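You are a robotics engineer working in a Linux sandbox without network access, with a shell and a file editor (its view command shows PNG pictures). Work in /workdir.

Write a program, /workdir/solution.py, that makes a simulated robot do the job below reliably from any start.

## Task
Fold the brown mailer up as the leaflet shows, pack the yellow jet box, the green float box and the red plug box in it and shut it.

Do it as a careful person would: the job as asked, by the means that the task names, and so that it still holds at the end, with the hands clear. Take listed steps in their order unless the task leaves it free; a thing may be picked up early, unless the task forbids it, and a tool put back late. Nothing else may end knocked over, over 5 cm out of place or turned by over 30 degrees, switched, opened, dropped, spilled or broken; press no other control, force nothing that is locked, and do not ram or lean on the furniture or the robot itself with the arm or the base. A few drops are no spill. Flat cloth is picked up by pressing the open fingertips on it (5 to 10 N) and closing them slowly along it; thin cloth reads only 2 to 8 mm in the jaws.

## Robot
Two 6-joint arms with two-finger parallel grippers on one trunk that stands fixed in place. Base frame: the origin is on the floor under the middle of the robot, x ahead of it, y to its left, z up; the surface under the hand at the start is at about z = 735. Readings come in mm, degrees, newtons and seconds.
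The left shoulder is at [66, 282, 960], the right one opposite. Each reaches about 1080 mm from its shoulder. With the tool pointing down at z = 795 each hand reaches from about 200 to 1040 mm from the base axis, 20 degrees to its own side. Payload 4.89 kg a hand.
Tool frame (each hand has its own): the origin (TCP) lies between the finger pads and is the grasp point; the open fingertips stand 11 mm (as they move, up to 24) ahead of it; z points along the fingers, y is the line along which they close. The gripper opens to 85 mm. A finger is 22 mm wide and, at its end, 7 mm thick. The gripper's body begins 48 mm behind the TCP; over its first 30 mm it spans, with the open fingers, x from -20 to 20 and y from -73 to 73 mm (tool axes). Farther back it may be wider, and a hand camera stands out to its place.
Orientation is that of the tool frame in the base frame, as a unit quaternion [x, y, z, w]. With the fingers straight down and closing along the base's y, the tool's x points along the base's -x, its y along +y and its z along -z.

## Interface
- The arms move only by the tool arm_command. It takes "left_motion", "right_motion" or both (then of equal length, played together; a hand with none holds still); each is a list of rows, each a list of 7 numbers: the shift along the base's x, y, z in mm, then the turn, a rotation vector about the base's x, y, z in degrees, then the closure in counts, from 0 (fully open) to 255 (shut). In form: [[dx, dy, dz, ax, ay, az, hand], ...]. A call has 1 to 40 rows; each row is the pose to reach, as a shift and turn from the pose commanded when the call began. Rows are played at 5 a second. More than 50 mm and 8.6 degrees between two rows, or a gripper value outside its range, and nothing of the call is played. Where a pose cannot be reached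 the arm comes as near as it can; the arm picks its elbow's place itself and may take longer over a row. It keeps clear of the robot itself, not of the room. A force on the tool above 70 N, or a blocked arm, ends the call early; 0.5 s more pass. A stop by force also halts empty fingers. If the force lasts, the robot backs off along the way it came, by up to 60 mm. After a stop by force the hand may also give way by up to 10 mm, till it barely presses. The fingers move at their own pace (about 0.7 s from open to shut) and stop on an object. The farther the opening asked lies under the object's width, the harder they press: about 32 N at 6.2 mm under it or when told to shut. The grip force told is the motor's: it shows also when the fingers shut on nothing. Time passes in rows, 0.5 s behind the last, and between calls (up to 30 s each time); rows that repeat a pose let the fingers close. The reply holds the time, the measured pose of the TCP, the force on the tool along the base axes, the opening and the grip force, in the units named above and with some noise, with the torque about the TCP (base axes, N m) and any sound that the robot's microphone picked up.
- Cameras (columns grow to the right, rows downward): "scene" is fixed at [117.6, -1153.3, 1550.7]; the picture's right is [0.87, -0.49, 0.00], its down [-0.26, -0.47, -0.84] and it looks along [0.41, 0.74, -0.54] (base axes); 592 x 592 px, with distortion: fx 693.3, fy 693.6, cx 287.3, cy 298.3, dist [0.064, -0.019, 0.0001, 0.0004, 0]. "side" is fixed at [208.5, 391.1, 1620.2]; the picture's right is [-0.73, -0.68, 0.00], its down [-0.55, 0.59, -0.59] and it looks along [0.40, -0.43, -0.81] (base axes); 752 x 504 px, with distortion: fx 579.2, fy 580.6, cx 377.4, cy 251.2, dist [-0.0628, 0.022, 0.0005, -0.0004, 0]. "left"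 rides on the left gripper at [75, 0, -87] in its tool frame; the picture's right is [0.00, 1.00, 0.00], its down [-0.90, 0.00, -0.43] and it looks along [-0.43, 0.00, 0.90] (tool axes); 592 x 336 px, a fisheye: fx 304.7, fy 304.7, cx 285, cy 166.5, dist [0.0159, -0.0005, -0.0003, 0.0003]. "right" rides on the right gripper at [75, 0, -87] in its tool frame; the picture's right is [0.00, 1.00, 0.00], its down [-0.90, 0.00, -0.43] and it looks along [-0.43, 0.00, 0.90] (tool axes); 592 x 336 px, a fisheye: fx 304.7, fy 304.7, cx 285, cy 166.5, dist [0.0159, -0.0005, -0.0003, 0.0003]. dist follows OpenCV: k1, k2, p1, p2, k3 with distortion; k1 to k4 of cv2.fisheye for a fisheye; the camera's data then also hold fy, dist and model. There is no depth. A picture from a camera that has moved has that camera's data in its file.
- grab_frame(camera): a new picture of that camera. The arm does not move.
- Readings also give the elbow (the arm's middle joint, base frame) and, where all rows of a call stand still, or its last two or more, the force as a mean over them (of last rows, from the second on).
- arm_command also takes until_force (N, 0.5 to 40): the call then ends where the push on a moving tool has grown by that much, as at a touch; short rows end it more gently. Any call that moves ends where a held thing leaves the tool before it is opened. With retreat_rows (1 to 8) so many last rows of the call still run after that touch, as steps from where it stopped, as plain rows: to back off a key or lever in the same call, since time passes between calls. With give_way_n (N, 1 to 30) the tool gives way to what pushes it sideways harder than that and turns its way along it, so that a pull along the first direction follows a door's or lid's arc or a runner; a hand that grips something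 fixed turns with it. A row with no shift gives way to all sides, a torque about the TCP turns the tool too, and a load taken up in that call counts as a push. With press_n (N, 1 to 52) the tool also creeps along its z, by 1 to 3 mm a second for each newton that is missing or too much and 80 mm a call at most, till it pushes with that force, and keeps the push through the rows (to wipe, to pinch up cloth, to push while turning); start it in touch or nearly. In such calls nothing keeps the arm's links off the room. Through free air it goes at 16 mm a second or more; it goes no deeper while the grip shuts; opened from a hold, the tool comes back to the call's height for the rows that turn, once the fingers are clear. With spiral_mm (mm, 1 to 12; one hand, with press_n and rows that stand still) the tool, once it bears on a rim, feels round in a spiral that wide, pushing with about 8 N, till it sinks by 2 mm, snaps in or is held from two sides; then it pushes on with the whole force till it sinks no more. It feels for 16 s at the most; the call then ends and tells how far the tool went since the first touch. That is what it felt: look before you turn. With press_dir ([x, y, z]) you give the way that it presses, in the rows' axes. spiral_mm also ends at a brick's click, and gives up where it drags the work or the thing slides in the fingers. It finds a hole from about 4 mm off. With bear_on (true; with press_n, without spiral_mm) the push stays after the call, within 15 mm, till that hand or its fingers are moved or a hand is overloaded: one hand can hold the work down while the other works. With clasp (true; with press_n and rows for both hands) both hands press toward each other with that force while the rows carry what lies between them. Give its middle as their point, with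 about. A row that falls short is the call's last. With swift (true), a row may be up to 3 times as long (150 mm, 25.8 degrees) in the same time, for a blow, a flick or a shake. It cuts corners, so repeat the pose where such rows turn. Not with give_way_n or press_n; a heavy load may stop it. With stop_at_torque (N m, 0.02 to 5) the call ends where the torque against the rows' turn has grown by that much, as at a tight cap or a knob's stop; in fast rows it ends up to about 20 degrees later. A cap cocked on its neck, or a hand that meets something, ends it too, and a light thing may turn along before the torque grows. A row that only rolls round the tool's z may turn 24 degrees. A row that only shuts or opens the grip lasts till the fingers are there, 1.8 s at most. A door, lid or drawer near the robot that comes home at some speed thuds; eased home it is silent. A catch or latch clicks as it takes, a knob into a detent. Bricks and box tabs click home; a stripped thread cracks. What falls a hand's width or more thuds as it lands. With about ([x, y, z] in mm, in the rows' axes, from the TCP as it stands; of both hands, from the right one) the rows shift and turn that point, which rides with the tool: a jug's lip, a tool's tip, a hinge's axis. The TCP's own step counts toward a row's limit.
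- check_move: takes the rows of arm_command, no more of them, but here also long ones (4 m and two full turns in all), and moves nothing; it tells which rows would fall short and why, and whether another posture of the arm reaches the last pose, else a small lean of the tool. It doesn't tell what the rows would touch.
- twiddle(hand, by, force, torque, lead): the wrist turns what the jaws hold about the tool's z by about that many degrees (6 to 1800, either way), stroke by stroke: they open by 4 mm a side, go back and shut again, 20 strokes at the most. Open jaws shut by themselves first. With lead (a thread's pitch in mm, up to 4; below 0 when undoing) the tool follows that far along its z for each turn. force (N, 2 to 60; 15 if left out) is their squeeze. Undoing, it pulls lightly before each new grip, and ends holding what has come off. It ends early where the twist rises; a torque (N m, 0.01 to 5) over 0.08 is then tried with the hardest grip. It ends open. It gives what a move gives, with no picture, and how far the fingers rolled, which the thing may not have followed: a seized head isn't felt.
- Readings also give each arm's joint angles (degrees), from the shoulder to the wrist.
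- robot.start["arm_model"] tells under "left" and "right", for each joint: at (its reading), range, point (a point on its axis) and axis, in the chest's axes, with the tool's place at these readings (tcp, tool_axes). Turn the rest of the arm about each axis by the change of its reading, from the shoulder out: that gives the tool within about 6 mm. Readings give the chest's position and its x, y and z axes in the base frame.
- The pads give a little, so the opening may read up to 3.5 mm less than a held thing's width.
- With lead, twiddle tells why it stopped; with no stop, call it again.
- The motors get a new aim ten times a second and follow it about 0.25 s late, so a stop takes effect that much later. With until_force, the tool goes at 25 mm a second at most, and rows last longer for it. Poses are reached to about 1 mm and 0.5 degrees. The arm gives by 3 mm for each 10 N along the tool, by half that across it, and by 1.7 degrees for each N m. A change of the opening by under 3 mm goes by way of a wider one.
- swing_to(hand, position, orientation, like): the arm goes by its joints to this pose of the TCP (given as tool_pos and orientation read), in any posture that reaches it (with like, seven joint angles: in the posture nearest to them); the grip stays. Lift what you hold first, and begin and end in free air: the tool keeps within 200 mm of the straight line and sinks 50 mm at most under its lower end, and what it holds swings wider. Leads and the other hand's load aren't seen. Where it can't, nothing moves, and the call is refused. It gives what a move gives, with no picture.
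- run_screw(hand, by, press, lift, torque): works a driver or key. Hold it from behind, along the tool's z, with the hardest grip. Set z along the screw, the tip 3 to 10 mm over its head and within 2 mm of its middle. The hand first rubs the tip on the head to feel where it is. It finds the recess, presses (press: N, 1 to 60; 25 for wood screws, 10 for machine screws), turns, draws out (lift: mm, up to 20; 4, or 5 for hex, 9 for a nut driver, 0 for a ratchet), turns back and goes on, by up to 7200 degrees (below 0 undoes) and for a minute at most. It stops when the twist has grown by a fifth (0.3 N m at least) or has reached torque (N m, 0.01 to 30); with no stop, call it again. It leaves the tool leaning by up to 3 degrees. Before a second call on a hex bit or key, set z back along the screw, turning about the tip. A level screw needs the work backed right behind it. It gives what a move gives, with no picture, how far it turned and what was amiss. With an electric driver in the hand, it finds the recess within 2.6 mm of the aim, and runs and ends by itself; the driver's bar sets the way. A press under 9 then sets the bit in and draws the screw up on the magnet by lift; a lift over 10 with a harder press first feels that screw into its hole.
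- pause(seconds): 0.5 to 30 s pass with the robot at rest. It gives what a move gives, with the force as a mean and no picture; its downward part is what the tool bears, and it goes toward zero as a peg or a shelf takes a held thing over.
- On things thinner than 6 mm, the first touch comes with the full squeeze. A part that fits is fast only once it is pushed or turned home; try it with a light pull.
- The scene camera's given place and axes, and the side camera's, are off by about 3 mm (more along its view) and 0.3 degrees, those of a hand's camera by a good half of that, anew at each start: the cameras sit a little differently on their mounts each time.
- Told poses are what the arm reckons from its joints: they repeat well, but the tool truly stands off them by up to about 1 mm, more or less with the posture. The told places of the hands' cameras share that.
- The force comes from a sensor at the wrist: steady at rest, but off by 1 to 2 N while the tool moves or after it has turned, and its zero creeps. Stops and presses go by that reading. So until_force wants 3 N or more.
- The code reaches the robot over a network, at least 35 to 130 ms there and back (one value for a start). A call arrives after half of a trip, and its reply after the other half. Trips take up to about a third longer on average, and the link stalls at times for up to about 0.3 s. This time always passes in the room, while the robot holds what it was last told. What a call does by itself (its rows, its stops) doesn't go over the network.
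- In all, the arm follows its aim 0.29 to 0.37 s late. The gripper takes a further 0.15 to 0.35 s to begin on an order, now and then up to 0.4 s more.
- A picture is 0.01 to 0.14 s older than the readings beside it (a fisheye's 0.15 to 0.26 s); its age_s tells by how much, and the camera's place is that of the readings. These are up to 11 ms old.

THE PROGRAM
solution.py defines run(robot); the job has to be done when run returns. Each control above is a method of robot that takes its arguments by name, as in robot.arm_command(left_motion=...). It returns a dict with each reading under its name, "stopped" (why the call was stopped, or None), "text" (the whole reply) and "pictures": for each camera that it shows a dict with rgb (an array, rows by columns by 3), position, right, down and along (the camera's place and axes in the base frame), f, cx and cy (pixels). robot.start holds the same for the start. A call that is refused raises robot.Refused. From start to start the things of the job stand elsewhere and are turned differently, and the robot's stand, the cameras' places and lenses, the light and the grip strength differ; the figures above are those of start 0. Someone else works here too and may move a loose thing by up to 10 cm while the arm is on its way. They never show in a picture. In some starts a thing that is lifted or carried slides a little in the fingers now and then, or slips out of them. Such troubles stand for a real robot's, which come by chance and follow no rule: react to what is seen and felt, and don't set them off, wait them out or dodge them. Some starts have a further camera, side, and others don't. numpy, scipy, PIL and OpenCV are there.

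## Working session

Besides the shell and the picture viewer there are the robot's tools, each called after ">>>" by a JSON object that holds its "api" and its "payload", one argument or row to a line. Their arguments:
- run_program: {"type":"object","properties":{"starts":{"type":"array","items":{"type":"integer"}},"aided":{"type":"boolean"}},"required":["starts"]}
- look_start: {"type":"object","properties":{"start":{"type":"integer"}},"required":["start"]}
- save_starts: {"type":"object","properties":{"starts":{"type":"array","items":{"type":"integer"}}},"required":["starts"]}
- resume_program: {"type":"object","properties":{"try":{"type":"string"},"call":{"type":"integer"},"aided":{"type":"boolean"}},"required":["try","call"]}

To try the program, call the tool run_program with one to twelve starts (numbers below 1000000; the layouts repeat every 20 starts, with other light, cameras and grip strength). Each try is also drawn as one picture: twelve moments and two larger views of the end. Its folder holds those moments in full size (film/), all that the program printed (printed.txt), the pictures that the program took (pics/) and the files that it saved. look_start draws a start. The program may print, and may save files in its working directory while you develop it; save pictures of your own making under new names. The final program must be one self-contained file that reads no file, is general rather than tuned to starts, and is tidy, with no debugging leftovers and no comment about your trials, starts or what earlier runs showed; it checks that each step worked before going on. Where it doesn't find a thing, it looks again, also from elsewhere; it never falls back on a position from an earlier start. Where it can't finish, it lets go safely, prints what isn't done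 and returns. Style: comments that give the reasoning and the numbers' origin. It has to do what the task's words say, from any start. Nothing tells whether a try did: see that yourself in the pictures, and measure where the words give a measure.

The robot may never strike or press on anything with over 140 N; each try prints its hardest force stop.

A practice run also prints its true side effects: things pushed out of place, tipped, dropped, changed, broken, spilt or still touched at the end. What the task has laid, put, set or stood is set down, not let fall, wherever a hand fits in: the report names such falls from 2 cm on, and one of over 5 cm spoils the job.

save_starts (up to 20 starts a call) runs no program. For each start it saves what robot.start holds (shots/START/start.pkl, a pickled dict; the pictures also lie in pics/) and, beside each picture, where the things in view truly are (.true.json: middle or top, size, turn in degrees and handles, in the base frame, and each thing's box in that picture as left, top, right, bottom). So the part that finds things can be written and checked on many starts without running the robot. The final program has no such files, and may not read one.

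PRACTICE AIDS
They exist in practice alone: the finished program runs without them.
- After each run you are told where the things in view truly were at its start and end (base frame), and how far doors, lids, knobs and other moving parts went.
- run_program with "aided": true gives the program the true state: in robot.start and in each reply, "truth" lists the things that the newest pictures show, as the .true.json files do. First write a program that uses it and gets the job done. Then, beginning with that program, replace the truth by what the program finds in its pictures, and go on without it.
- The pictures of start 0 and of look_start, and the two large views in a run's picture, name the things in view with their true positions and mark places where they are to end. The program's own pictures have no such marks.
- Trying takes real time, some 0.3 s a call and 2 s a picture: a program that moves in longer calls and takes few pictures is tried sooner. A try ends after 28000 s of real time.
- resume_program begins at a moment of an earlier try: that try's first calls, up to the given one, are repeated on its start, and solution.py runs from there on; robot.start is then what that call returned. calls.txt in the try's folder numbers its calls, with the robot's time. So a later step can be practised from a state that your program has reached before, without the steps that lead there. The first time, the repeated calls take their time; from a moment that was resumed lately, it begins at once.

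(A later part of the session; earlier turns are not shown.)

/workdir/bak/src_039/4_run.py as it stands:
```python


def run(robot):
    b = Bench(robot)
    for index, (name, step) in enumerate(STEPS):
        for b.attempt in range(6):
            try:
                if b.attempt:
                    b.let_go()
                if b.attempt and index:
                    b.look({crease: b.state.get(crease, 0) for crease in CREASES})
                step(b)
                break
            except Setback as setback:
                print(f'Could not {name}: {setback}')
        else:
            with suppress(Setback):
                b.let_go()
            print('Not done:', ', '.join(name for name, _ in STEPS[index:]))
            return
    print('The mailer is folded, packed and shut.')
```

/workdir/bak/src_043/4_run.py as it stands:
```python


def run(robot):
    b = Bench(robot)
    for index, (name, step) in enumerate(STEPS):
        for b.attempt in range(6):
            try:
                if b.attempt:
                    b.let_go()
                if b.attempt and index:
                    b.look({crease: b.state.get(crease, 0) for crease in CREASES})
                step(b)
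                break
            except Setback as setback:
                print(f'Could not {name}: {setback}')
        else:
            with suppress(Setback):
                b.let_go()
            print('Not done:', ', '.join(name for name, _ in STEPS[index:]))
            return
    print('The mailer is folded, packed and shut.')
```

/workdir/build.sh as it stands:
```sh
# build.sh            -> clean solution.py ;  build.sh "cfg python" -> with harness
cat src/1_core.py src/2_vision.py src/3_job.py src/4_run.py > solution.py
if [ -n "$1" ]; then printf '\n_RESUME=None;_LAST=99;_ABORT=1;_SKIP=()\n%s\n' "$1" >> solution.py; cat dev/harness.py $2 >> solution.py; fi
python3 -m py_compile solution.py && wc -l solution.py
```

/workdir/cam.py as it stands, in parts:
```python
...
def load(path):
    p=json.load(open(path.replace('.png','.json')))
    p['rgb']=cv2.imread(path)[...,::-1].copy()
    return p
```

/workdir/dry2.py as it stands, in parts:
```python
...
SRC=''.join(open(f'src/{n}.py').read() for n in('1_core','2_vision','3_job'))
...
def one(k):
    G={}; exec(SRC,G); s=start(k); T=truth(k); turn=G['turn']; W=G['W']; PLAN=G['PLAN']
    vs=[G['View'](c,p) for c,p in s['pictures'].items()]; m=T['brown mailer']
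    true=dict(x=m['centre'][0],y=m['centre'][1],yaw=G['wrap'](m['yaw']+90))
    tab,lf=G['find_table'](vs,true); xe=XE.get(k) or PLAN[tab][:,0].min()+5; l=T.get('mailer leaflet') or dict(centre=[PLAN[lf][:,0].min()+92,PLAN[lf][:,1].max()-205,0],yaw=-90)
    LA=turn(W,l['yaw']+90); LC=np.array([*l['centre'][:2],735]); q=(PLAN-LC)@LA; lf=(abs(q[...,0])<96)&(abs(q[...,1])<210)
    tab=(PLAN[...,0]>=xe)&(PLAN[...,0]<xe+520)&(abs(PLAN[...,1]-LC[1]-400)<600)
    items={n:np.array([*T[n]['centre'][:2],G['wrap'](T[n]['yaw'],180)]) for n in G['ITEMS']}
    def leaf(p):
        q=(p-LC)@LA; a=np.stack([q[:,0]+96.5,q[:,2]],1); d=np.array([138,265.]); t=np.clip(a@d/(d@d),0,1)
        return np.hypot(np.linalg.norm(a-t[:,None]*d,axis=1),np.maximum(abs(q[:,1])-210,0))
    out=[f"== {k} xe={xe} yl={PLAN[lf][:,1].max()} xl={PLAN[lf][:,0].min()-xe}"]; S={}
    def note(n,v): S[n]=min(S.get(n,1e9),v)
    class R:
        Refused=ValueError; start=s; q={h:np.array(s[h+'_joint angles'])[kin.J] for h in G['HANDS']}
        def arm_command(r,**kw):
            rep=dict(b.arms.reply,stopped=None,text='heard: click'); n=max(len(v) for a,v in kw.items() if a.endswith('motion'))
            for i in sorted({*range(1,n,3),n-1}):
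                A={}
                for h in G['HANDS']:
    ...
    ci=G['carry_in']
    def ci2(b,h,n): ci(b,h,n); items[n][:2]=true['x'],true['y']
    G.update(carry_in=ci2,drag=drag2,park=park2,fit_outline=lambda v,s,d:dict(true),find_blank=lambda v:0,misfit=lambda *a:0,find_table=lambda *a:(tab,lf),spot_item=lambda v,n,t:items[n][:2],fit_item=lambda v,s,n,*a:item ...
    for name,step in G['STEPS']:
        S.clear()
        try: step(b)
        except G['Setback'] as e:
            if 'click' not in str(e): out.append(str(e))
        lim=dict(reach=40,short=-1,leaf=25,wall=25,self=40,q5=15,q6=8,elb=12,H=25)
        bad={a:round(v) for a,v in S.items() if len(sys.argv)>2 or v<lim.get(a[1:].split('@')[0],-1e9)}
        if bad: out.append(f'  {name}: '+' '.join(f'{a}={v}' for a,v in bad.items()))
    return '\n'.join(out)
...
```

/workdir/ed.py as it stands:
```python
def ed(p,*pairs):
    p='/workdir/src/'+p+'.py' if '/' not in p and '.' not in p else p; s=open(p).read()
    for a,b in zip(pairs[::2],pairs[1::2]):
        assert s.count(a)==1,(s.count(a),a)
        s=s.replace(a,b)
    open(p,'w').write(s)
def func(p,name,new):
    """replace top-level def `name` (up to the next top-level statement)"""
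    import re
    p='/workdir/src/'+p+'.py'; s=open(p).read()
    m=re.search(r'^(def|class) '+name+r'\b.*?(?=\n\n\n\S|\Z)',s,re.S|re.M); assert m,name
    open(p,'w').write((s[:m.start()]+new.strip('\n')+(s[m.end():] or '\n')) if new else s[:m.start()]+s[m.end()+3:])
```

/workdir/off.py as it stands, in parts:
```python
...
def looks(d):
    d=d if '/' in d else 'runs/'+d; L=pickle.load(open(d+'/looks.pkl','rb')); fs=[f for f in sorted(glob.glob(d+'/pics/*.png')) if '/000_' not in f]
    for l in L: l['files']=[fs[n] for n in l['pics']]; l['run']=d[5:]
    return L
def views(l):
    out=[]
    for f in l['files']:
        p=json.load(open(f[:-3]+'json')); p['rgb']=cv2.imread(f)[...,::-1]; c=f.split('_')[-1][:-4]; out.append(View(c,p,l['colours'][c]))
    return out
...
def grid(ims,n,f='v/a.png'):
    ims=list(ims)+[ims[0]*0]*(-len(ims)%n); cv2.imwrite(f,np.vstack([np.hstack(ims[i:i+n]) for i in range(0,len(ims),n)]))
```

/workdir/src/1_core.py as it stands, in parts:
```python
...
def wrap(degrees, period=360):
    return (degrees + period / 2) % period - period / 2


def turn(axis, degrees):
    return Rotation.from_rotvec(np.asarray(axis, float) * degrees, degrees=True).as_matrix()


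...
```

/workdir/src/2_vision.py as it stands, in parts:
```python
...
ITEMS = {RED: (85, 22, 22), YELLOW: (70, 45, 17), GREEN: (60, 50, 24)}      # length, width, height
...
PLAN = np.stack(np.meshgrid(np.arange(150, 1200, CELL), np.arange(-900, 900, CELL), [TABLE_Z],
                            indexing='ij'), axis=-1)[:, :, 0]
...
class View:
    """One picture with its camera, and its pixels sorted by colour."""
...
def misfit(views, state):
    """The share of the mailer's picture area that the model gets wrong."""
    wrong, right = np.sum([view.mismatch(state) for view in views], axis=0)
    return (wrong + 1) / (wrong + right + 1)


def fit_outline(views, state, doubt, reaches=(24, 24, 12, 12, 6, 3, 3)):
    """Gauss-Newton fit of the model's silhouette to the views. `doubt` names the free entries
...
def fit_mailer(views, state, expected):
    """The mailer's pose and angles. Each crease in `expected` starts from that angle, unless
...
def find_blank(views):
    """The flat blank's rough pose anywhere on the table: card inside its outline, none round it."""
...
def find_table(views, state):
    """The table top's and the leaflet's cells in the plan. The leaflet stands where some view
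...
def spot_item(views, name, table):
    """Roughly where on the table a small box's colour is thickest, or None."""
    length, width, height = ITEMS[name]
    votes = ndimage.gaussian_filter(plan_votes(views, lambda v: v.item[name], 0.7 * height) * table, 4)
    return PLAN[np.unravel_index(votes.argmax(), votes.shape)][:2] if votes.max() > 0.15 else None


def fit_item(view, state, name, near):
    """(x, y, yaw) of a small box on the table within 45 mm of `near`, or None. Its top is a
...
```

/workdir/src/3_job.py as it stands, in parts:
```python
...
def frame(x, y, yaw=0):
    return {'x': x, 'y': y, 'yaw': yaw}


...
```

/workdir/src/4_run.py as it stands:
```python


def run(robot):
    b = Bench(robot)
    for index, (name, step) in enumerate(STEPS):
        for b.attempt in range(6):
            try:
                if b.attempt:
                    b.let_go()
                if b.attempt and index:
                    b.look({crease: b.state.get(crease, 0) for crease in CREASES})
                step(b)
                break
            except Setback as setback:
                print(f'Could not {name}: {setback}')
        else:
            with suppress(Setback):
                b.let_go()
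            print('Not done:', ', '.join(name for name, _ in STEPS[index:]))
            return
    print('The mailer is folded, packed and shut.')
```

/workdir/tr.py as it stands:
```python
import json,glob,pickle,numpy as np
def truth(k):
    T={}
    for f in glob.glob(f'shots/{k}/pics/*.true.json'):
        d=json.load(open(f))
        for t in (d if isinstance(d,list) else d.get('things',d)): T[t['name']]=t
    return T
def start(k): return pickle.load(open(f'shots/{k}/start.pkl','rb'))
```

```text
truly, at the start (base frame, mm): brown mailer middle [649.0, 125.0, 736.0], turned -82.0 degrees; yellow jet box middle [675.0, 502.0, 743.0], turned 157.0 degrees; brown mailer inside top [653.0, 125.0, 738.0], turned -82.0 degrees; green float box middle [550.0, 420.0, 747.0], turned -153.0 degrees; red plug box middle [565.0, -117.0, 746.0], turned -165.0 degrees; brown mailer right front ear middle [579.0, 6.0, 736.0], turned to -0.0 degrees (shut 90.0, open 0.0); brown mailer left inner wall middle [623.0, 315.0, 736.0], turned to 0.0 degrees (shut 90.0, open 0.0); brown mailer right inner wall middle [675.0, -65.0, 736.0], turned to 0.0 degrees (shut 90.0, open 0.0); brown mailer right wall top middle [670.0, -31.0, 736.0], turned to 0.0 degrees (shut 90.0, open 0.0); brown mailer left front ear middle [550.0, 221.0, 736.0], turned to -0.0 degrees (shut 90.0, open 0.0); brown mailer left wall top middle [628.0, 280.0, 736.0], turned to 0.0 degrees (shut 90.0, open 0.0); brown mailer right outer wall middle [665.0, 5.0, 736.0], turned to -0.0 degrees (shut 90.0, open 0.0); brown mailer left outer wall middle [633.0, 245.0, 736.0], turned to -0.0 degrees (shut 90.0, open 0.0); brown mailer front wall middle [564.0, 113.0, 736.0], turned to 0.0 degrees (shut 90.0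, open 0.0); brown mailer right back ear middle [748.0, 29.0, 736.0], turned to 0.0 degrees (shut 90.0, open 0.0); brown mailer left back ear middle [719.0, 244.0, 736.0], turned to 0.0 degrees (shut 90.0, open 0.0)
truly, at the end (base frame, mm): brown mailer middle [573.0, 149.0, 736.0], turned -88.0 degrees; yellow jet box middle [574.0, 166.0, 746.0], turned -178.0 degrees; brown mailer inside top [577.0, 149.0, 738.0], turned -88.0 degrees; green float box middle [575.0, 166.0, 767.0], turned -178.0 degrees; red plug box middle [579.0, 116.0, 749.0], turned -179.0 degrees; brown mailer left wall top middle [569.0, 234.0, 801.0], turned to 91.7 degrees (shut 90.0, open 0.0); brown mailer right wall top middle [576.0, 64.0, 801.0], turned to 90.9 degrees (shut 90.0, open 0.0); brown mailer left outer wall middle [569.0, 238.0, 769.0], turned to 89.6 degrees (shut 90.0, open 0.0); brown mailer left lid wing middle [572.0, 226.0, 775.0], turned to 89.9 degrees (shut 90.0, open 0.0); brown mailer left front ear middle [539.0, 233.0, 768.0], turned to 89.5 degrees (shut 90.0, open 0.0); brown mailer right outer wall middle [576.0, 61.0, 769.0], turned to 89.6 degrees (shut 90.0, open 0.0); brown mailer left inner wall middle [570.0, 230.0, 769.0], turned to 87.7 degrees (shut 90.0, open 0.0); brown mailer right lid wing middle [577.0, 72.0, 775.0], turned to 89.3 degrees (shut 90.0, open 0.0); brown mailer left back ear middle [599.0, 235.0, 767.0], turned to 89.5 degrees (shut 90.0, open 0.0); brown mailer right inner wall middle [576.0, 68.0, 769.0], turned to 88.4 degrees (shut 90.0, open 0.0); brown mailer right front ear middle [545.0, 63.0, 768.0], turned to 89.5 degrees (shut 90.0, open 0.0)
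truly, parts that move: brown mailer right front ear turns from 90 (shut) to 0 (open) degrees: -0 at the start, -69.6 to 158.6 on the way, 89.5 at the end; brown mailer left inner wall turns from 90 (shut) to 0 (open) degrees: 0 at the start, 0 to 124.5 on the way, 87.7 at the end; brown mailer right inner wall turns from 90 (shut) to 0 (open) degrees: 0 at the start, 0 to 105.2 on the way, 88.4 at the end; brown mailer right wall top turns from 90 (shut) to 0 (open) degrees: 0 at the start, -0.8 to 91 on the way, 90.9 at the end; brown mailer left front ear turns from 90 (shut) to 0 (open) degrees: -0 at the start, -69.6 to 160.6 on the way, 89.5 at the end; brown mailer left wall top turns from 90 (shut) to 0 (open) degrees: 0 at the start, -1 to 92.9 on the way, 91.7 at the end; brown mailer right outer wall turns from 90 (shut) to 0 (open) degrees: -0 at the start, -0 to 90.4 on the way, 89.6 at the end; brown mailer left outer wall turns from 90 (shut) to 0 (open) degrees: -0 at the start, -0 to 90.4 on the way, 89.6 at the end
The mailer is folded, packed and shut.

start 38: the program ran to its end; ended at 612 s after 293 calls; force stops 0; side effects: none; picture: runs/043_start38/film.png
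truly, at the start (base frame, mm): brown mailer middle [550.0, -152.0, 736.0], turned -76.0 degrees; yellow jet box middle [514.0, 236.0, 743.0], turned -92.0 degrees; brown mailer inside top [554.0, -151.0, 738.0], turned -76.0 degrees; green float box middle [727.0, 135.0, 747.0], turned -3.0 degrees; red plug box middle [524.0, -465.0, 746.0], turned 140.0 degrees; brown mailer left inner wall middle [502.0, 34.0, 736.0], turned to 0.0 degrees (shut 90.0, open 0.0); brown mailer left wall top middle [511.0, 0.0, 736.0], turned to 0.0 degrees (shut 90.0, open 0.0); brown mailer right inner wall middle [598.0, -338.0, 736.0], turned to 0.0 degrees (shut 90.0, open 0.0); mailer leaflet middle [795.0, -492.0, 868.0], turned -89.0 degrees; brown mailer right wall top middle [589.0, -304.0, 736.0], turned to 0.0 degrees (shut 90.0, open 0.0); brown mailer left back ear middle [605.0, -26.0, 736.0], turned to 0.0 degrees (shut 90.0, open 0.0); brown mailer left outer wall middle [520.0, -35.0, 736.0], turned to -0.0 degrees (shut 90.0, open 0.0); brown mailer right outer wall middle [580.0, -270.0, 736.0], turned to -0.0 degrees (shut 90.0, open 0.0); brown mailer right front ear middle [495.0, -279.0, 736.0], turned to -0.0 degrees (shut 90.0, open 0.0); brown mailer left lid wing middle [691.0, -12.0, 736.0], turned to 0.0 degrees (shut 90.0, open 0.0); brown mailer left front ear middle [440.0, -68.0, 736.0], turned to -0.0 degrees (shut 90.0, open 0.0)
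truly, at the end (base frame, mm): brown mailer middle [487.0, -63.0, 736.0], turned -90.0 degrees; yellow jet box middle [490.0, -46.0, 746.0], turned 179.0 degrees; brown mailer inside top [491.0, -62.0, 738.0], turned -90.0 degrees; green float box middle [490.0, -46.0, 767.0], turned 0.0 degrees; red plug box middle [490.0, -91.0, 749.0], turned -180.0 degrees; brown mailer left wall top middle [487.0, 23.0, 801.0], turned to 92.8 degrees (shut 90.0, open 0.0); brown mailer right wall top middle [488.0, -148.0, 802.0], turned to 90.3 degrees (shut 90.0, open 0.0); brown mailer left outer wall middle [487.0, 26.0, 769.0], turned to 89.6 degrees (shut 90.0, open 0.0); brown mailer left lid wing middle [488.0, 14.0, 775.0], turned to 90.2 degrees (shut 90.0, open 0.0); brown mailer right outer wall middle [488.0, -151.0, 769.0], turned to 89.6 degrees (shut 90.0, open 0.0); brown mailer left front ear middle [456.0, 22.0, 768.0], turned to 89.5 degrees (shut 90.0, open 0.0); brown mailer left inner wall middle [487.0, 19.0, 769.0], turned to 86.5 degrees (shut 90.0, open 0.0); brown mailer right lid wing middle [489.0, -139.0, 775.0], turned to 90.7 degrees (shut 90.0, open 0.0); brown mailer right front ear middle [458.0, -148.0, 768.0], turned to 89.5 degrees (shut 90.0, open 0.0); brown mailer right inner wall middle [488.0, -144.0, 770.0], turned to 89.0 degrees (shut 90.0, open 0.0); brown mailer left back ear middle [516.0, 23.0, 767.0], turned to 89.5 degrees (shut 90.0, open 0.0)
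truly, parts that move: brown mailer left inner wall turns from 90 (shut) to 0 (open) degrees: 0 at the start, 0 to 135.7 on the way, 86.5 at the end; brown mailer left wall top turns from 90 (shut) to 0 (open) degrees: 0 at the start, 0 to 93.1 on the way, 92.8 at the end; brown mailer right inner wall turns from 90 (shut) to 0 (open) degrees: 0 at the start, 0 to 109.6 on the way, 89 at the end; brown mailer right wall top turns from 90 (shut) to 0 (open) degrees: 0 at the start, -1 to 92.3 on the way, 90.3 at the end; brown mailer left back ear turns from 90 (shut) to 0 (open) degrees: 0 at the start, -73.1 to 154.5 on the way, 89.5 at the end; brown mailer left outer wall turns from 90 (shut) to 0 (open) degrees: -0 at the start, -0 to 90.5 on the way, 89.6 at the end; brown mailer right outer wall turns from 90 (shut) to 0 (open) degrees: -0 at the start, -0 to 90.4 on the way, 89.6 at the end; brown mailer right front ear turns from 90 (shut) to 0 (open) degrees: -0 at the start, -71.6 to 155.6 on the way, 89.5 at the end
The mailer is folded, packed and shut.
```

View /workdir/runs/043_start29/film.png

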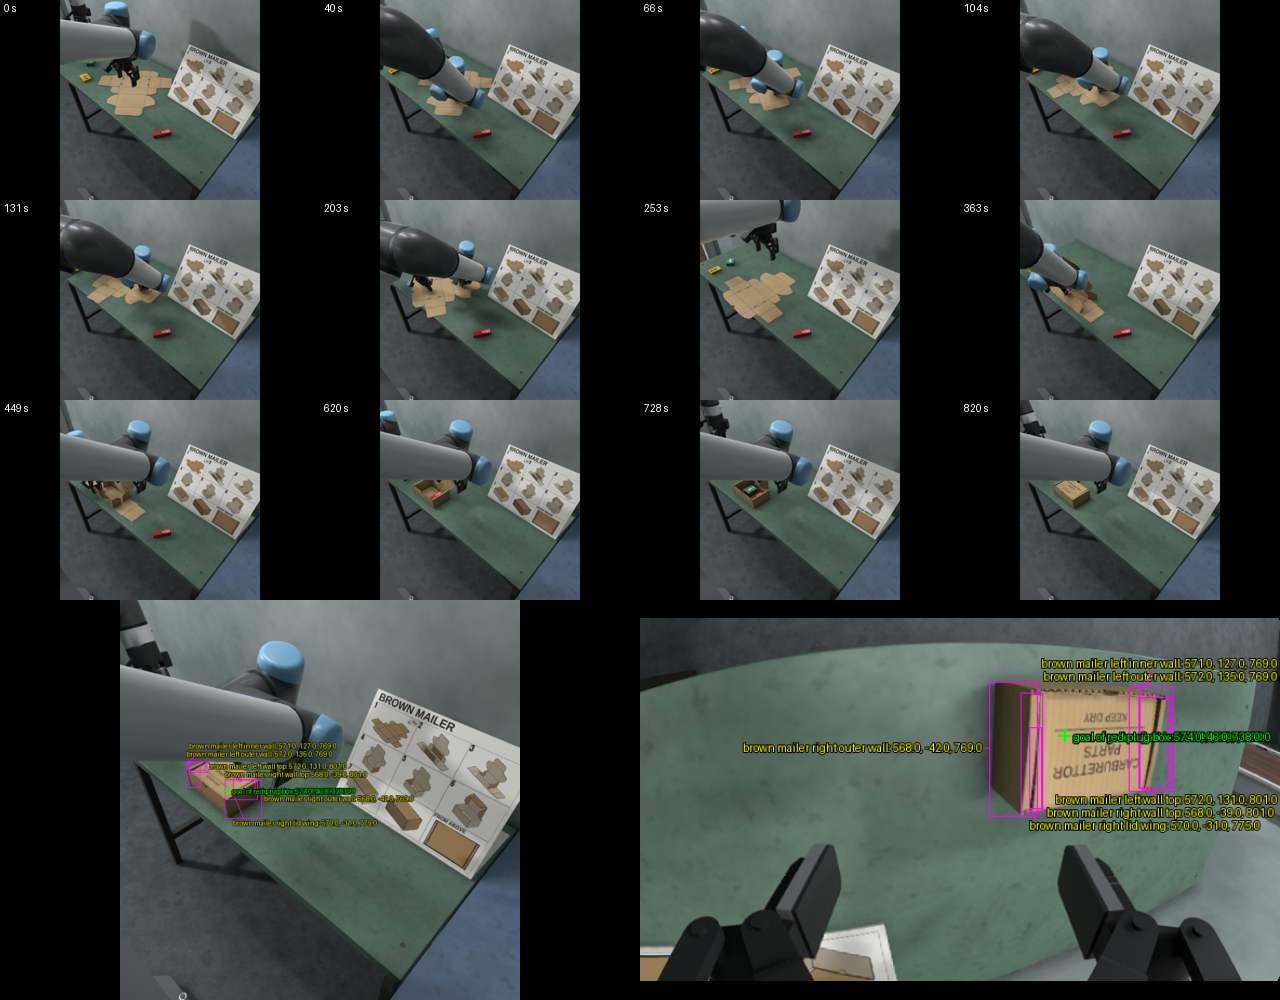

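```bash
cd /workdir && python3 - <<'E'
import pickle,glob
for d in sorted(glob.glob('runs/043_*')):
    L=pickle.load(open(d+'/looks.pkl','rb')); l=L[-1]; T=l['truth']; r=l['result']
    print(d[-7:],' '.join(f"{k}={T[k]:.1f}/{r[k]:.1f}" for k in('back','lid','tuck','front')), 'open est %.1f true %.1f'%(180-r['back']-r['lid'],180-T['back']-T['lid']))
E
grep -h "TXT" runs/043_*/log.txt | grep -o "TXT:.*" | cut -c1-60 | sed 's/ [A-Za-z]*=.*//' | sort | uniq -c | sort -rn | head; grep -h "STOP" runs/043_*/log.txt | awk '{print $2}' | sort | uniq -c | sort -rn; grep -B1 SETBACK runs/043_start29/log.txt | cut -c1-260
```

```text
start21 back=89.4/88.0 lid=93.1/89.6 tuck=86.4/85.0 front=89.8/89.3 open est 2.4 true -2.5
start25 back=91.2/91.5 lid=91.3/87.1 tuck=88.3/88.7 front=89.2/88.9 open est 1.4 true -2.5
start27 back=91.2/91.0 lid=91.2/87.3 tuck=88.4/88.4 front=89.2/88.9 open est 1.7 true -2.4
start29 back=90.3/90.1 lid=92.2/88.4 tuck=87.3/87.2 front=89.8/88.9 open est 1.5 true -2.5
start34 back=89.9/89.0 lid=92.6/89.1 tuck=86.9/86.2 front=90.0/88.8 open est 1.9 true -2.5
start36 back=90.7/92.4 lid=91.8/86.4 tuck=87.8/89.1 front=89.4/89.3 open est 1.2 true -2.5
start38 back=91.2/91.2 lid=91.1/87.3 tuck=88.5/88.3 front=89.2/88.5 open est 1.5 true -2.3
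start39 back=91.2/91.5 lid=91.3/86.7 tuck=88.3/88.9 front=89.2/88.8 open est 1.7 true -2.5
start40 back=89.3/89.1 lid=93.2/88.8 tuck=86.2/86.4 front=89.7/89.6 open est 2.1 true -2.5
start42 back=91.2/91.0 lid=91.3/87.4 tuck=88.3/88.1 front=89.2/88.9 open est 1.6 true -2.5
     20 TXT:heard: click, click
     46 set_down+6
     16 roll_side_wa+35
      4 roll_side_wa+30
      2 roll_side_wa+38
      2 roll_side_wa+31
      2 carry_in+9
293 carry_in+9 t=602 |l[-5,165,85] e[-8.0,148.1,35.3] F[1,-1,1] o0.0 |r[-10,-196,185] e[-0.1,-0.9,-0.3] F[0,0,0] o85.2 STOP:stopped in row 14 (left hand): the held thing left the tool; the comma yel=[566,304,743,0,0]
SETBACK pack the yellow jet box stopped in row 14 (left hand): the held thing left the tool; the commanded pose is now the measured one
--
313 carry_in+9 t=631 |l[-4,72,84] e[-7.3,54.5,34.2] F[0,-1,0] o0.0 |r[-10,-196,185] e[-0.1,-0.6,0.1] F[1,1,0] o85.2 STOP:stopped in row 13 (left hand): the held thing left the tool; the comma yel=[563,239,743,0,0]
SETBACK pack the yellow jet box stopped in row 13 (left hand): the held thing left the tool; the commanded pose is now the measured one
```

```bash
cd /workdir && ls v pics | head -40; python3 - <<'E'
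import glob,cv2,numpy as np
best=[]
for f in glob.glob('runs/043_*/pics/*_right.png'):
    n=int(f.split('/')[-1].split('_')[0])
    if n>8: continue
    im=cv2.imread(f); g=im.min(axis=2); best.append(((g>170).sum(),f))
best.sort(reverse=True); print(best[:5])
E
```

```text
pics:

v:
a.png
m0.png
m1.png
[(np.int64(36018), 'runs/043_start27/pics/000_right.png'), (np.int64(31714), 'runs/043_start36/pics/004_right.png'), (np.int64(29701), 'runs/043_start27/pics/004_right.png'), (np.int64(26752), 'runs/043_start29/pics/004_right.png'), (np.int64(23083), 'runs/043_start38/pics/000_right.png')]
```

```bash
cd /workdir && python3 - <<'E'
import glob,cv2,numpy as np
f=sorted(glob.glob('runs/043_start29/film/*'))[0]; im=cv2.imread(f); print(f,im.shape)
k=im.shape[0]/400
src=np.float32([[380-120,689-600],[545-120,757-600],[468-120,878-600],[318-120,778-600]])*k
H=cv2.getPerspectiveTransform(src,np.float32([[0,0],[900,0],[900,640],[0,640]]))
cv2.imwrite('v/leaf.png',cv2.warpPerspective(im,H,(900,640),flags=cv2.INTER_CUBIC))
E
```

```text
runs/043_start29/film/00_0s.png (400, 640, 3)
```

View /workdir/v/leaf.png

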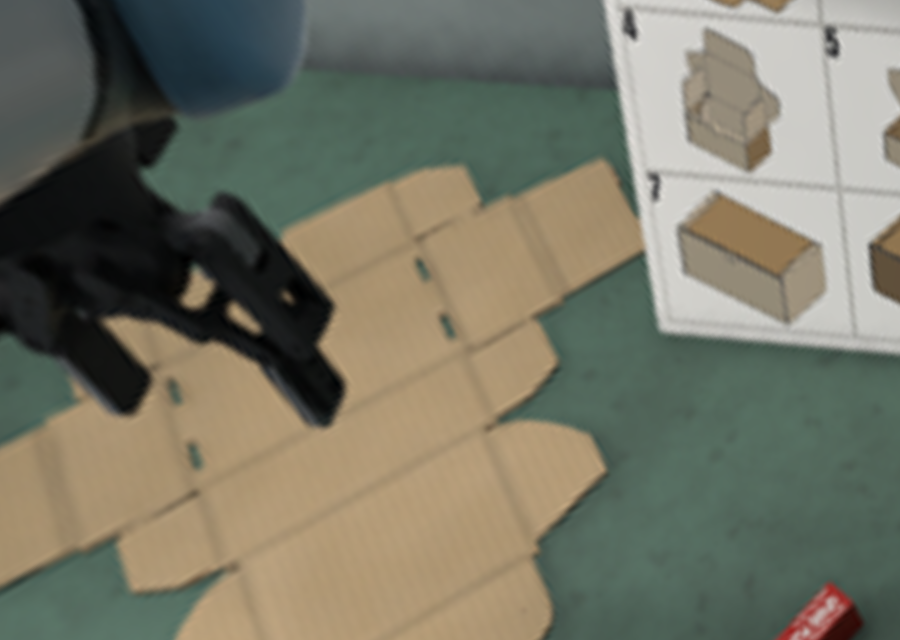

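```bash
cd /workdir && python3 - <<'E'
import glob,cv2,numpy as np
fs=sorted(glob.glob('runs/043_start29/film/*'))[:8]; im=np.median([cv2.imread(f) for f in fs],axis=0).astype(np.uint8)
src=np.float32([[380,89],[545,157],[468,278],[318,178]])
H=cv2.getPerspectiveTransform(src,np.float32([[0,0],[840,0],[840,600],[0,600]]))
cv2.imwrite('v/leaf.png',cv2.warpPerspective(im,H,(840,600),flags=cv2.INTER_CUBIC))
E
```

```text
(no output)
```

View /workdir/v/leaf.png

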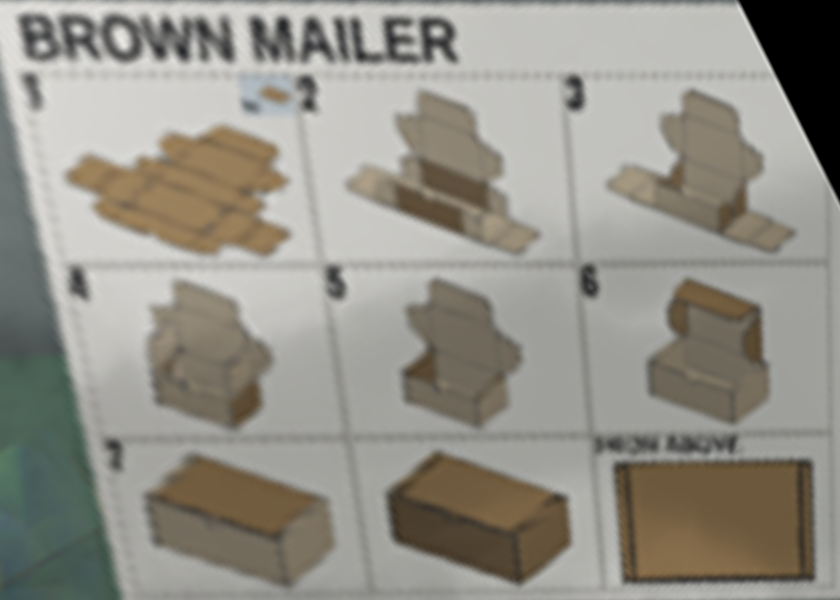

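```bash
cd /workdir && python3 - <<'E'
from ed import *
s=open('dry2.py').read()
s=s.replace("G={}; exec(SRC,G); s=start(k);","G={}; exec(SRC,G); K=k; k%=20; s=start(k);")
s=s.replace("    LA=turn(W,l['yaw']+90);","""    D=np.zeros(3)
    if K>=20:
        rg=np.random.default_rng(K); D[:2]=round(rg.uniform(365,580))-xe, round(rg.uniform(-290,-70))-(l['centre'][1]+210)
        xe+=D[0]; true['x']+=D[0]; true['y']+=D[1]; l=dict(l,centre=l['centre']+D); T={n:dict(t,centre=t['centre']+D) for n,t in T.items() if n in G['ITEMS']}
    LA=turn(W,l['yaw']+90);""")
s=s.replace('f"== {k} xe','f"== {K} xe').replace("lim=dict(reach=40,short=-1,leaf=25,wall=25,self=40,q5=15,q6=8,elb=12,H=25)","lim=dict(reach=0,leaf=15,wall=10,self=25,q5=10,q6=4,elb=3,H=15)")
open('dry3.py','w').write(s)
E
nproc; time OMP_NUM_THREADS=1 timeout 570 python3 dry3.py 'range(20,80)' > v/dry3.txt; grep -v -e " park " -e drag: v/dry3.txt | grep -B1 "^  " | grep -v "^--" | cut -c1-220; grep -c == v/dry3.txt
```

```text
2
== 27 xe=515.0 yl=-220.0 xl=310.0
  lay the blank ready: lreach@park+11=-19 lreach@aim_at_+6=-4
== 31 xe=559.0 yl=-280.0 xl=301.0
  raise the back wall: lreach@raise_b+23=-4 lreach@raise_b+25=-1 lreach@raise_b+28=-4
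== 34 xe=366.0 yl=-100.0 xl=229.0
  fold the left ears in: lself=13 lelb=3
== 41 xe=570.0 yl=-125.0 xl=310.0
  lay the blank ready: rreach@drag+11=-11 rreach@drag+12=-7
== 43 xe=505.0 yl=-280.0 xl=305.0
  lay the blank ready: lreach@park+11=-11
== 46 xe=560.0 yl=-270.0 xl=250.0
  lay the blank ready: lreach@park+11=-2
  raise the back wall: lreach@raise_b+23=-1 lreach@raise_b+28=-1
== 47 xe=524.0 yl=-125.0 xl=311.0
  lay the blank ready: lreach@park+11=-7
== 64 xe=568.0 yl=-180.0 xl=317.0
  lay the blank ready: lreach@park+11=-10
== 79 xe=563.0 yl=-275.0 xl=307.0
  lay the blank ready: lreach@park+11=-27 lreach@aim_at_+6=-12
  raise the back wall: lreach@raise_b+23=-5 lreach@raise_b+25=-2 lreach@raise_b+28=-5
60
real	1m36.833s
user	3m8.700s
sys	0m1.130s
```

```bash
cd /workdir && python3 - <<'E'
import glob,re,numpy as np
for f in sorted(glob.glob('runs/03[013]_*/log.txt')+glob.glob('runs/043_*/log.txt')):
    P={}; out=[]
    for ln in open(f):
        if ln.startswith(('LOOK','ITEM','STEP')): continue
        w=ln.split()
        for k,v in re.findall(r' (x|y)=(-?\d+)',ln):
            if k in P and abs(int(v)-P[k])>15 and 'drag' not in ln and 'lay_ready' not in ln: out.append(f'{w[0]}:{w[1]}:{k}{int(v)-P[k]:+d}')
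            P[k]=int(v)
        for k,x,y in re.findall(r'(red|yel|gre)=\[(-?\d+),(-?\d+)',ln):
            p=np.array([int(x),int(y)])
            if k in P and np.linalg.norm(p-P[k])>15 and not re.search('set_|carry_in\+[5-9]|park\+1[2-9]',w[1]): out.append(f'{w[0]}:{w[1]}:{k}{p-P[k]}')
            P[k]=p
    if out: print(f[5:-8],*out)
E
```

```text
030_start16 216:pack+6:red[ 16 351] 231:pack+6:yel[-105 -337] 246:pack+6:gre[  14 -354]
030_start18 245:pack+6:yel[ -44 -356] 260:pack+6:gre[-273 -220]
030_start19 204:pack+6:yel[-134 -263] 219:pack+6:gre[-260 -235]
033_start24 242:aim_at_item+15:gre[ 53 -30]
033_start33 233:draw_aside+13:yel[-4 70]
043_start39 218:aim_at_item+16:yel[-23 -65]
043_start40 219:aim_at_item+16:yel[-49  72]<stdin>:12: SyntaxWarning: invalid escape sequence '\+'
```

```bash
cd /workdir && cat off.py | head -30; python3 -m pyflakes --version; sh build.sh; awk 'length>112{print FILENAME": "FNR": "length}' src/*.py | wc -l; awk 'length>118{print FILENAME": "FNR": "length}' src/*.py; python3 - <<'E'
import ast,re,collections
s=open('/workdir/solution.py').read(); t=ast.parse(s)
c=collections.Counter(re.findall(r'[A-Za-z_]\w*',re.sub(r'""".*?"""|#.*?$','',s,flags=re.S|re.M)))
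for n in ast.walk(t):
    for nm in ([n.name] if isinstance(n,(ast.FunctionDef,ast.ClassDef)) else [n.id] if isinstance(n,ast.Name) and isinstance(n.ctx,ast.Store) else [n.asname or n.name] if isinstance(n,ast.alias) else [n.attr] if isinstance(n,ast.Attribute) and isinstance(n.ctx,ast.Store) else []):
        if c[nm]<2: print('unused',nm)
for f in ast.walk(t):
    if isinstance(f,ast.FunctionDef):
        loads={n.id for n in ast.walk(f) if isinstance(n,ast.Name) and isinstance(n.ctx,ast.Load)}
        st={n.id for n in ast.walk(f) if isinstance(n,ast.Name) and isinstance(n.ctx,ast.Store)}|{a.arg for a in f.args.args}
        if st-loads-{'_','self'}: print(f.name,st-loads-{'_','self'})
E
```

```text
# offline access to logged looks: from off import *; L=looks('030_start16'); vs=views(L[i])
import pickle,glob,json
exec(''.join(open(f'/workdir/src/{n}.py').read() for n in('1_core','2_vision','3_job')))
def looks(d):
    d=d if '/' in d else 'runs/'+d; L=pickle.load(open(d+'/looks.pkl','rb')); fs=[f for f in sorted(glob.glob(d+'/pics/*.png')) if '/000_' not in f]
    for l in L: l['files']=[fs[n] for n in l['pics']]; l['run']=d[5:]
    return L
def views(l):
    out=[]
    for f in l['files']:
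        p=json.load(open(f[:-3]+'json')); p['rgb']=cv2.imread(f)[...,::-1]; c=f.split('_')[-1][:-4]; out.append(View(c,p,l['colours'][c]))
    return out
def overlay(v,st):
    im=np.ascontiguousarray(v.picture['rgb'][...,::-1]); m=v.silhouette(*v.project(card_edges(st)[:2],st))
    i,o=(cv2.distanceTransform(x,cv2.DIST_L2,3) for x in(m,1-m)); im[v.table&(i>2)]=(255,0,0); im[v.card&(o>2)&(o<60)]=(0,0,255); im[(o>0)&(o<1.2)]=(0,255,255); return im
def grid(ims,n,f='v/a.png'):
    ims=list(ims)+[ims[0]*0]*(-len(ims)%n); cv2.imwrite(f,np.vstack([np.hstack(ims[i:i+n]) for i in range(0,len(ims),n)]))
1235 solution.py
8
unused run
spot_item {'length', 'width'}
python3.13: No module named pyflakes
```

```bash
cd /workdir && python3 - <<'E'
from off import *
D=[]
for d in sorted(glob.glob('runs/033_*')+glob.glob('runs/043_*')):
    l=looks(d)[0]
    for f in l['files']:
        p=json.load(open(f[:-3]+'json')); p['rgb']=cv2.imread(f)[...,::-1]; c=f.split('_')[-1][:-4]
        D.append(View(c,p).table_colour-l['colours'][c])
D=np.array(D).reshape(-1,4,3); print(np.round(abs(D).max(axis=0),3)); print(np.round(D.mean(axis=0),3))
E
```

```text
[[0.02  0.013 0.241]
 [0.029 0.016 0.152]
 [0.011 0.013 0.27 ]
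 [0.021 0.011 0.156]]
[[ 0.012  0.006 -0.031]
 [ 0.015  0.009 -0.006]
 [-0.    -0.003 -0.001]
 [-0.006 -0.002  0.052]]
```

```bash
cd /workdir && cat > cmpcol.py <<'E'
from off import *
from multiprocessing import Pool
def one(d):
    L=looks(d); l=L[0]; old=views(l); col={v.camera:View(v.camera,v.picture).table_colour for v in old[:2]}
    new=views(dict(l,colours=col)); o=d[9:]
    for vs in(old,new):
        st=fit_outline(vs,find_blank(vs),frame(30,30,10)); t,lf=find_table(vs,st)
        o+=f" |{misfit(vs,st):.3f} e{PLAN[t][:,0].min():.0f} l{PLAN[lf][:,1].max():.0f} {max(np.linalg.norm(spot_item(vs,n,t)-l['truth'][n][:2]) for n in ITEMS):.0f}"
    dp=da=di=0
    for l in L:
        vs=views(dict(l,colours=col))
        if l['kind']=='look':
            st=fit_mailer(vs,l['state'],l['expected']); r=l['result']; dp=max(dp,abs(st['x']-r['x']),abs(st['y']-r['y'])); da=max([da]+[abs(st[k]-r[k]) for k in l['expected']])
        elif l['kind']=='item':
            r=fit_item(vs[0],l['state'],l['name'],l['near'])
            di=max(di,99 if (r is None)!=(l['result'] is None) else 0 if r is None else abs(wrap(r-l['result'],180)).max())
    return o+f' dp={dp:.2f} da={da:.1f} di={di:.1f}'
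for t in Pool(2).imap(one,sorted(glob.glob('runs/033_*')+glob.glob('runs/043_*'))): print(t,flush=True)
E
time OMP_NUM_THREADS=1 timeout 570 python3 cmpcol.py
```

```text
start20 |0.000 e515 l-225 16 |0.000 e515 l-225 16 dp=0.11 da=0.4 di=0.0
start23 |0.000 e425 l-230 6 |0.000 e425 l-230 30 dp=0.22 da=0.2 di=0.5
start24 |0.000 e470 l-170 15 |0.000 e470 l-175 15 dp=0.08 da=0.3 di=0.0
start26 |0.000 e375 l-255 30 |0.000 e375 l-255 23 dp=0.10 da=0.3 di=0.0
start28 |0.000 e470 l-275 17 |0.000 e470 l-275 17 dp=0.11 da=0.2 di=0.0
start30 |0.000 e420 l-235 11 |0.000 e420 l-235 11 dp=0.40 da=0.3 di=1.0
start31 |0.000 e465 l-90 20 |0.000 e465 l-90 20 dp=0.35 da=0.5 di=0.0
start32 |0.000 e420 l-210 16 |0.000 e420 l-210 12 dp=0.15 da=0.4 di=0.0
start33 |0.000 e515 l-115 21 |0.000 e510 l-115 21 dp=0.11 da=0.4 di=0.0
start35 |0.005 e425 l-280 16 |0.004 e420 l-280 16 dp=0.19 da=0.6 di=0.0
start37 |0.000 e425 l-265 13 |0.000 e420 l-265 13 dp=0.39 da=0.4 di=0.0
start21 |0.000 e515 l-190 12 |0.000 e515 l-190 12 dp=0.11 da=0.3 di=32.6
start25 |0.000 e370 l-140 19 |0.000 e370 l-140 19 dp=0.09 da=0.5 di=0.0
start27 |0.001 e420 l-235 16 |0.001 e420 l-235 16 dp=0.04 da=0.2 di=0.0
start29 |0.000 e465 l-185 14 |0.000 e465 l-185 14 dp=0.11 da=2.1 di=0.0
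start34 |0.000 e420 l-140 21 |0.000 e420 l-140 21 dp=1.31 da=0.3 di=0.0
start36 |0.000 e470 l-80 21 |0.000 e470 l-80 20 dp=0.13 da=0.3 di=0.0
start38 |0.000 e375 l-285 10 |0.000 e375 l-285 15 dp=0.13 da=0.2 di=0.2
start39 |0.000 e520 l-225 9 |0.000 e520 l-225 9 dp=0.49 da=0.4 di=0.0
start40 |0.003 e515 l-230 15 |0.002 e510 l-230 15 dp=0.17 da=0.2 di=0.0
start42 |0.000 e565 l-135 21 |0.000 e565 l-135 21 dp=0.17 da=0.7 di=0.0
real	1m56.446s
user	3m38.927s
sys	0m1.257s
```

```bash
cd /workdir && python3 - <<'E'
from off import *
L=looks('043_start21'); col={v.camera:View(v.camera,v.picture).table_colour for v in views(L[0])[:2]}; print({c:np.round(col[c]-L[0]['colours'][c],3) for c in col})
ims=[]
for l in L:
    if l['kind']=='item':
        v=views(dict(l,colours=col))[0]; r=fit_item(v,l['state'],l['name'],l['near']); t=l['truth'][l['name']]
        print(l['name'],np.round(r),np.round(l['result']),t,np.round(l['near']))
        if abs(wrap(r-l['result'],180)).max()>5:
            for vv in (views(l)[0],v):
                im=np.ascontiguousarray(vv.picture['rgb'][...,::-1]); 
                if vv is v: im[vv.white]=(255,0,0); im[vv.item[l['name']]]=(255,0,255)
                ims.append(im)
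grid(ims,2)
E
grep -h ITEM runs/043_*/log.txt runs/033_*/log.txt | tr -d '[]' | awk '{m=0; for(i=4;i<=6;i++){a=$i<0?-$i:$i; if(a>m)m=a}; if(m>2.5||$4=="None")print}'
```

```text
{'left': array([ 0.013,  0.008, -0.091], dtype=float32), 'right': array([0.018, 0.01 , 0.012], dtype=float32)}
green float box [585. 205.  27.] [585. 205.  27.] (585.0, 206.0, 747.0, 27.0, 0) [590. 210.]
green float box [586. 205.  27.] [586. 205.  27.] (585.0, 206.0, 747.0, 27.0, 0) [595. 210.]
red plug box [ 746. -287.  -49.] [ 746. -287.  -49.] (745.0, -287.0, 746.0, 130.0, 0) [ 740. -280.]
red plug box [ 738. -207.  -56.] [ 765. -239.  -47.] (737.0, -207.0, 746.0, 129.0, 0) [ 740. -205.]
red plug box [ 738. -207.  -51.] [ 738. -207.  -51.] (737.0, -207.0, 746.0, 129.0, 0) [ 735. -205.]
red plug box [ 738. -206.  -51.] [ 738. -206.  -51.] (737.0, -207.0, 746.0, 129.0, 0) [ 730. -195.]
yellow jet box [775. 415.  51.] [775. 415.  51.] (776.0, 414.0, 743.0, 51.0, 0) [780. 415.]
yellow jet box [775. 415.  51.] [775. 415.  51.] (776.0, 414.0, 743.0, 51.0, 0) [780. 415.]
green float box [599. 466.   0.] [599. 466.   0.] (600.0, 465.0, 747.0, 0.0, 0) [605. 465.]
green float box [599. 466.   0.] [599. 466.   0.] (600.0, 465.0, 747.0, 0.0, 0) [610. 470.]
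ITEM 37 red  28.  -32.2   4. 
ITEM 7 gre  2.8 -0.   0. 
ITEM 4 yel -3.4 -2.2  0. 
ITEM 5 yel -3.2  0.3  0. 
ITEM 6 gre -4.  -1.6  1. 
ITEM 7 gre -3.7 -1.2  1. 
ITEM 45 gre -2.3  0.3 -3. 
ITEM 4 yel -1.9  3.1  0. 
ITEM 5 yel -0.9  3.4  0. 
ITEM 7 gre -2.3  2.8  0. 
ITEM 47 gre  -3.1 -17.6  -1. 
ITEM 5 gre 10.9  2.5  1. 
ITEM 5 red -3.   0.9 -1. 
ITEM 49 gre -1.7  0.7  3. 
ITEM 4 gre -3.5  3.2  1. 
ITEM 5 gre -3.7  2.8  1. 
ITEM 4 yel 3.5 0.8 0. 
ITEM 5 yel  1.8 -3.9  0. 
ITEM 7 gre 2.6 1.1 0. 
```

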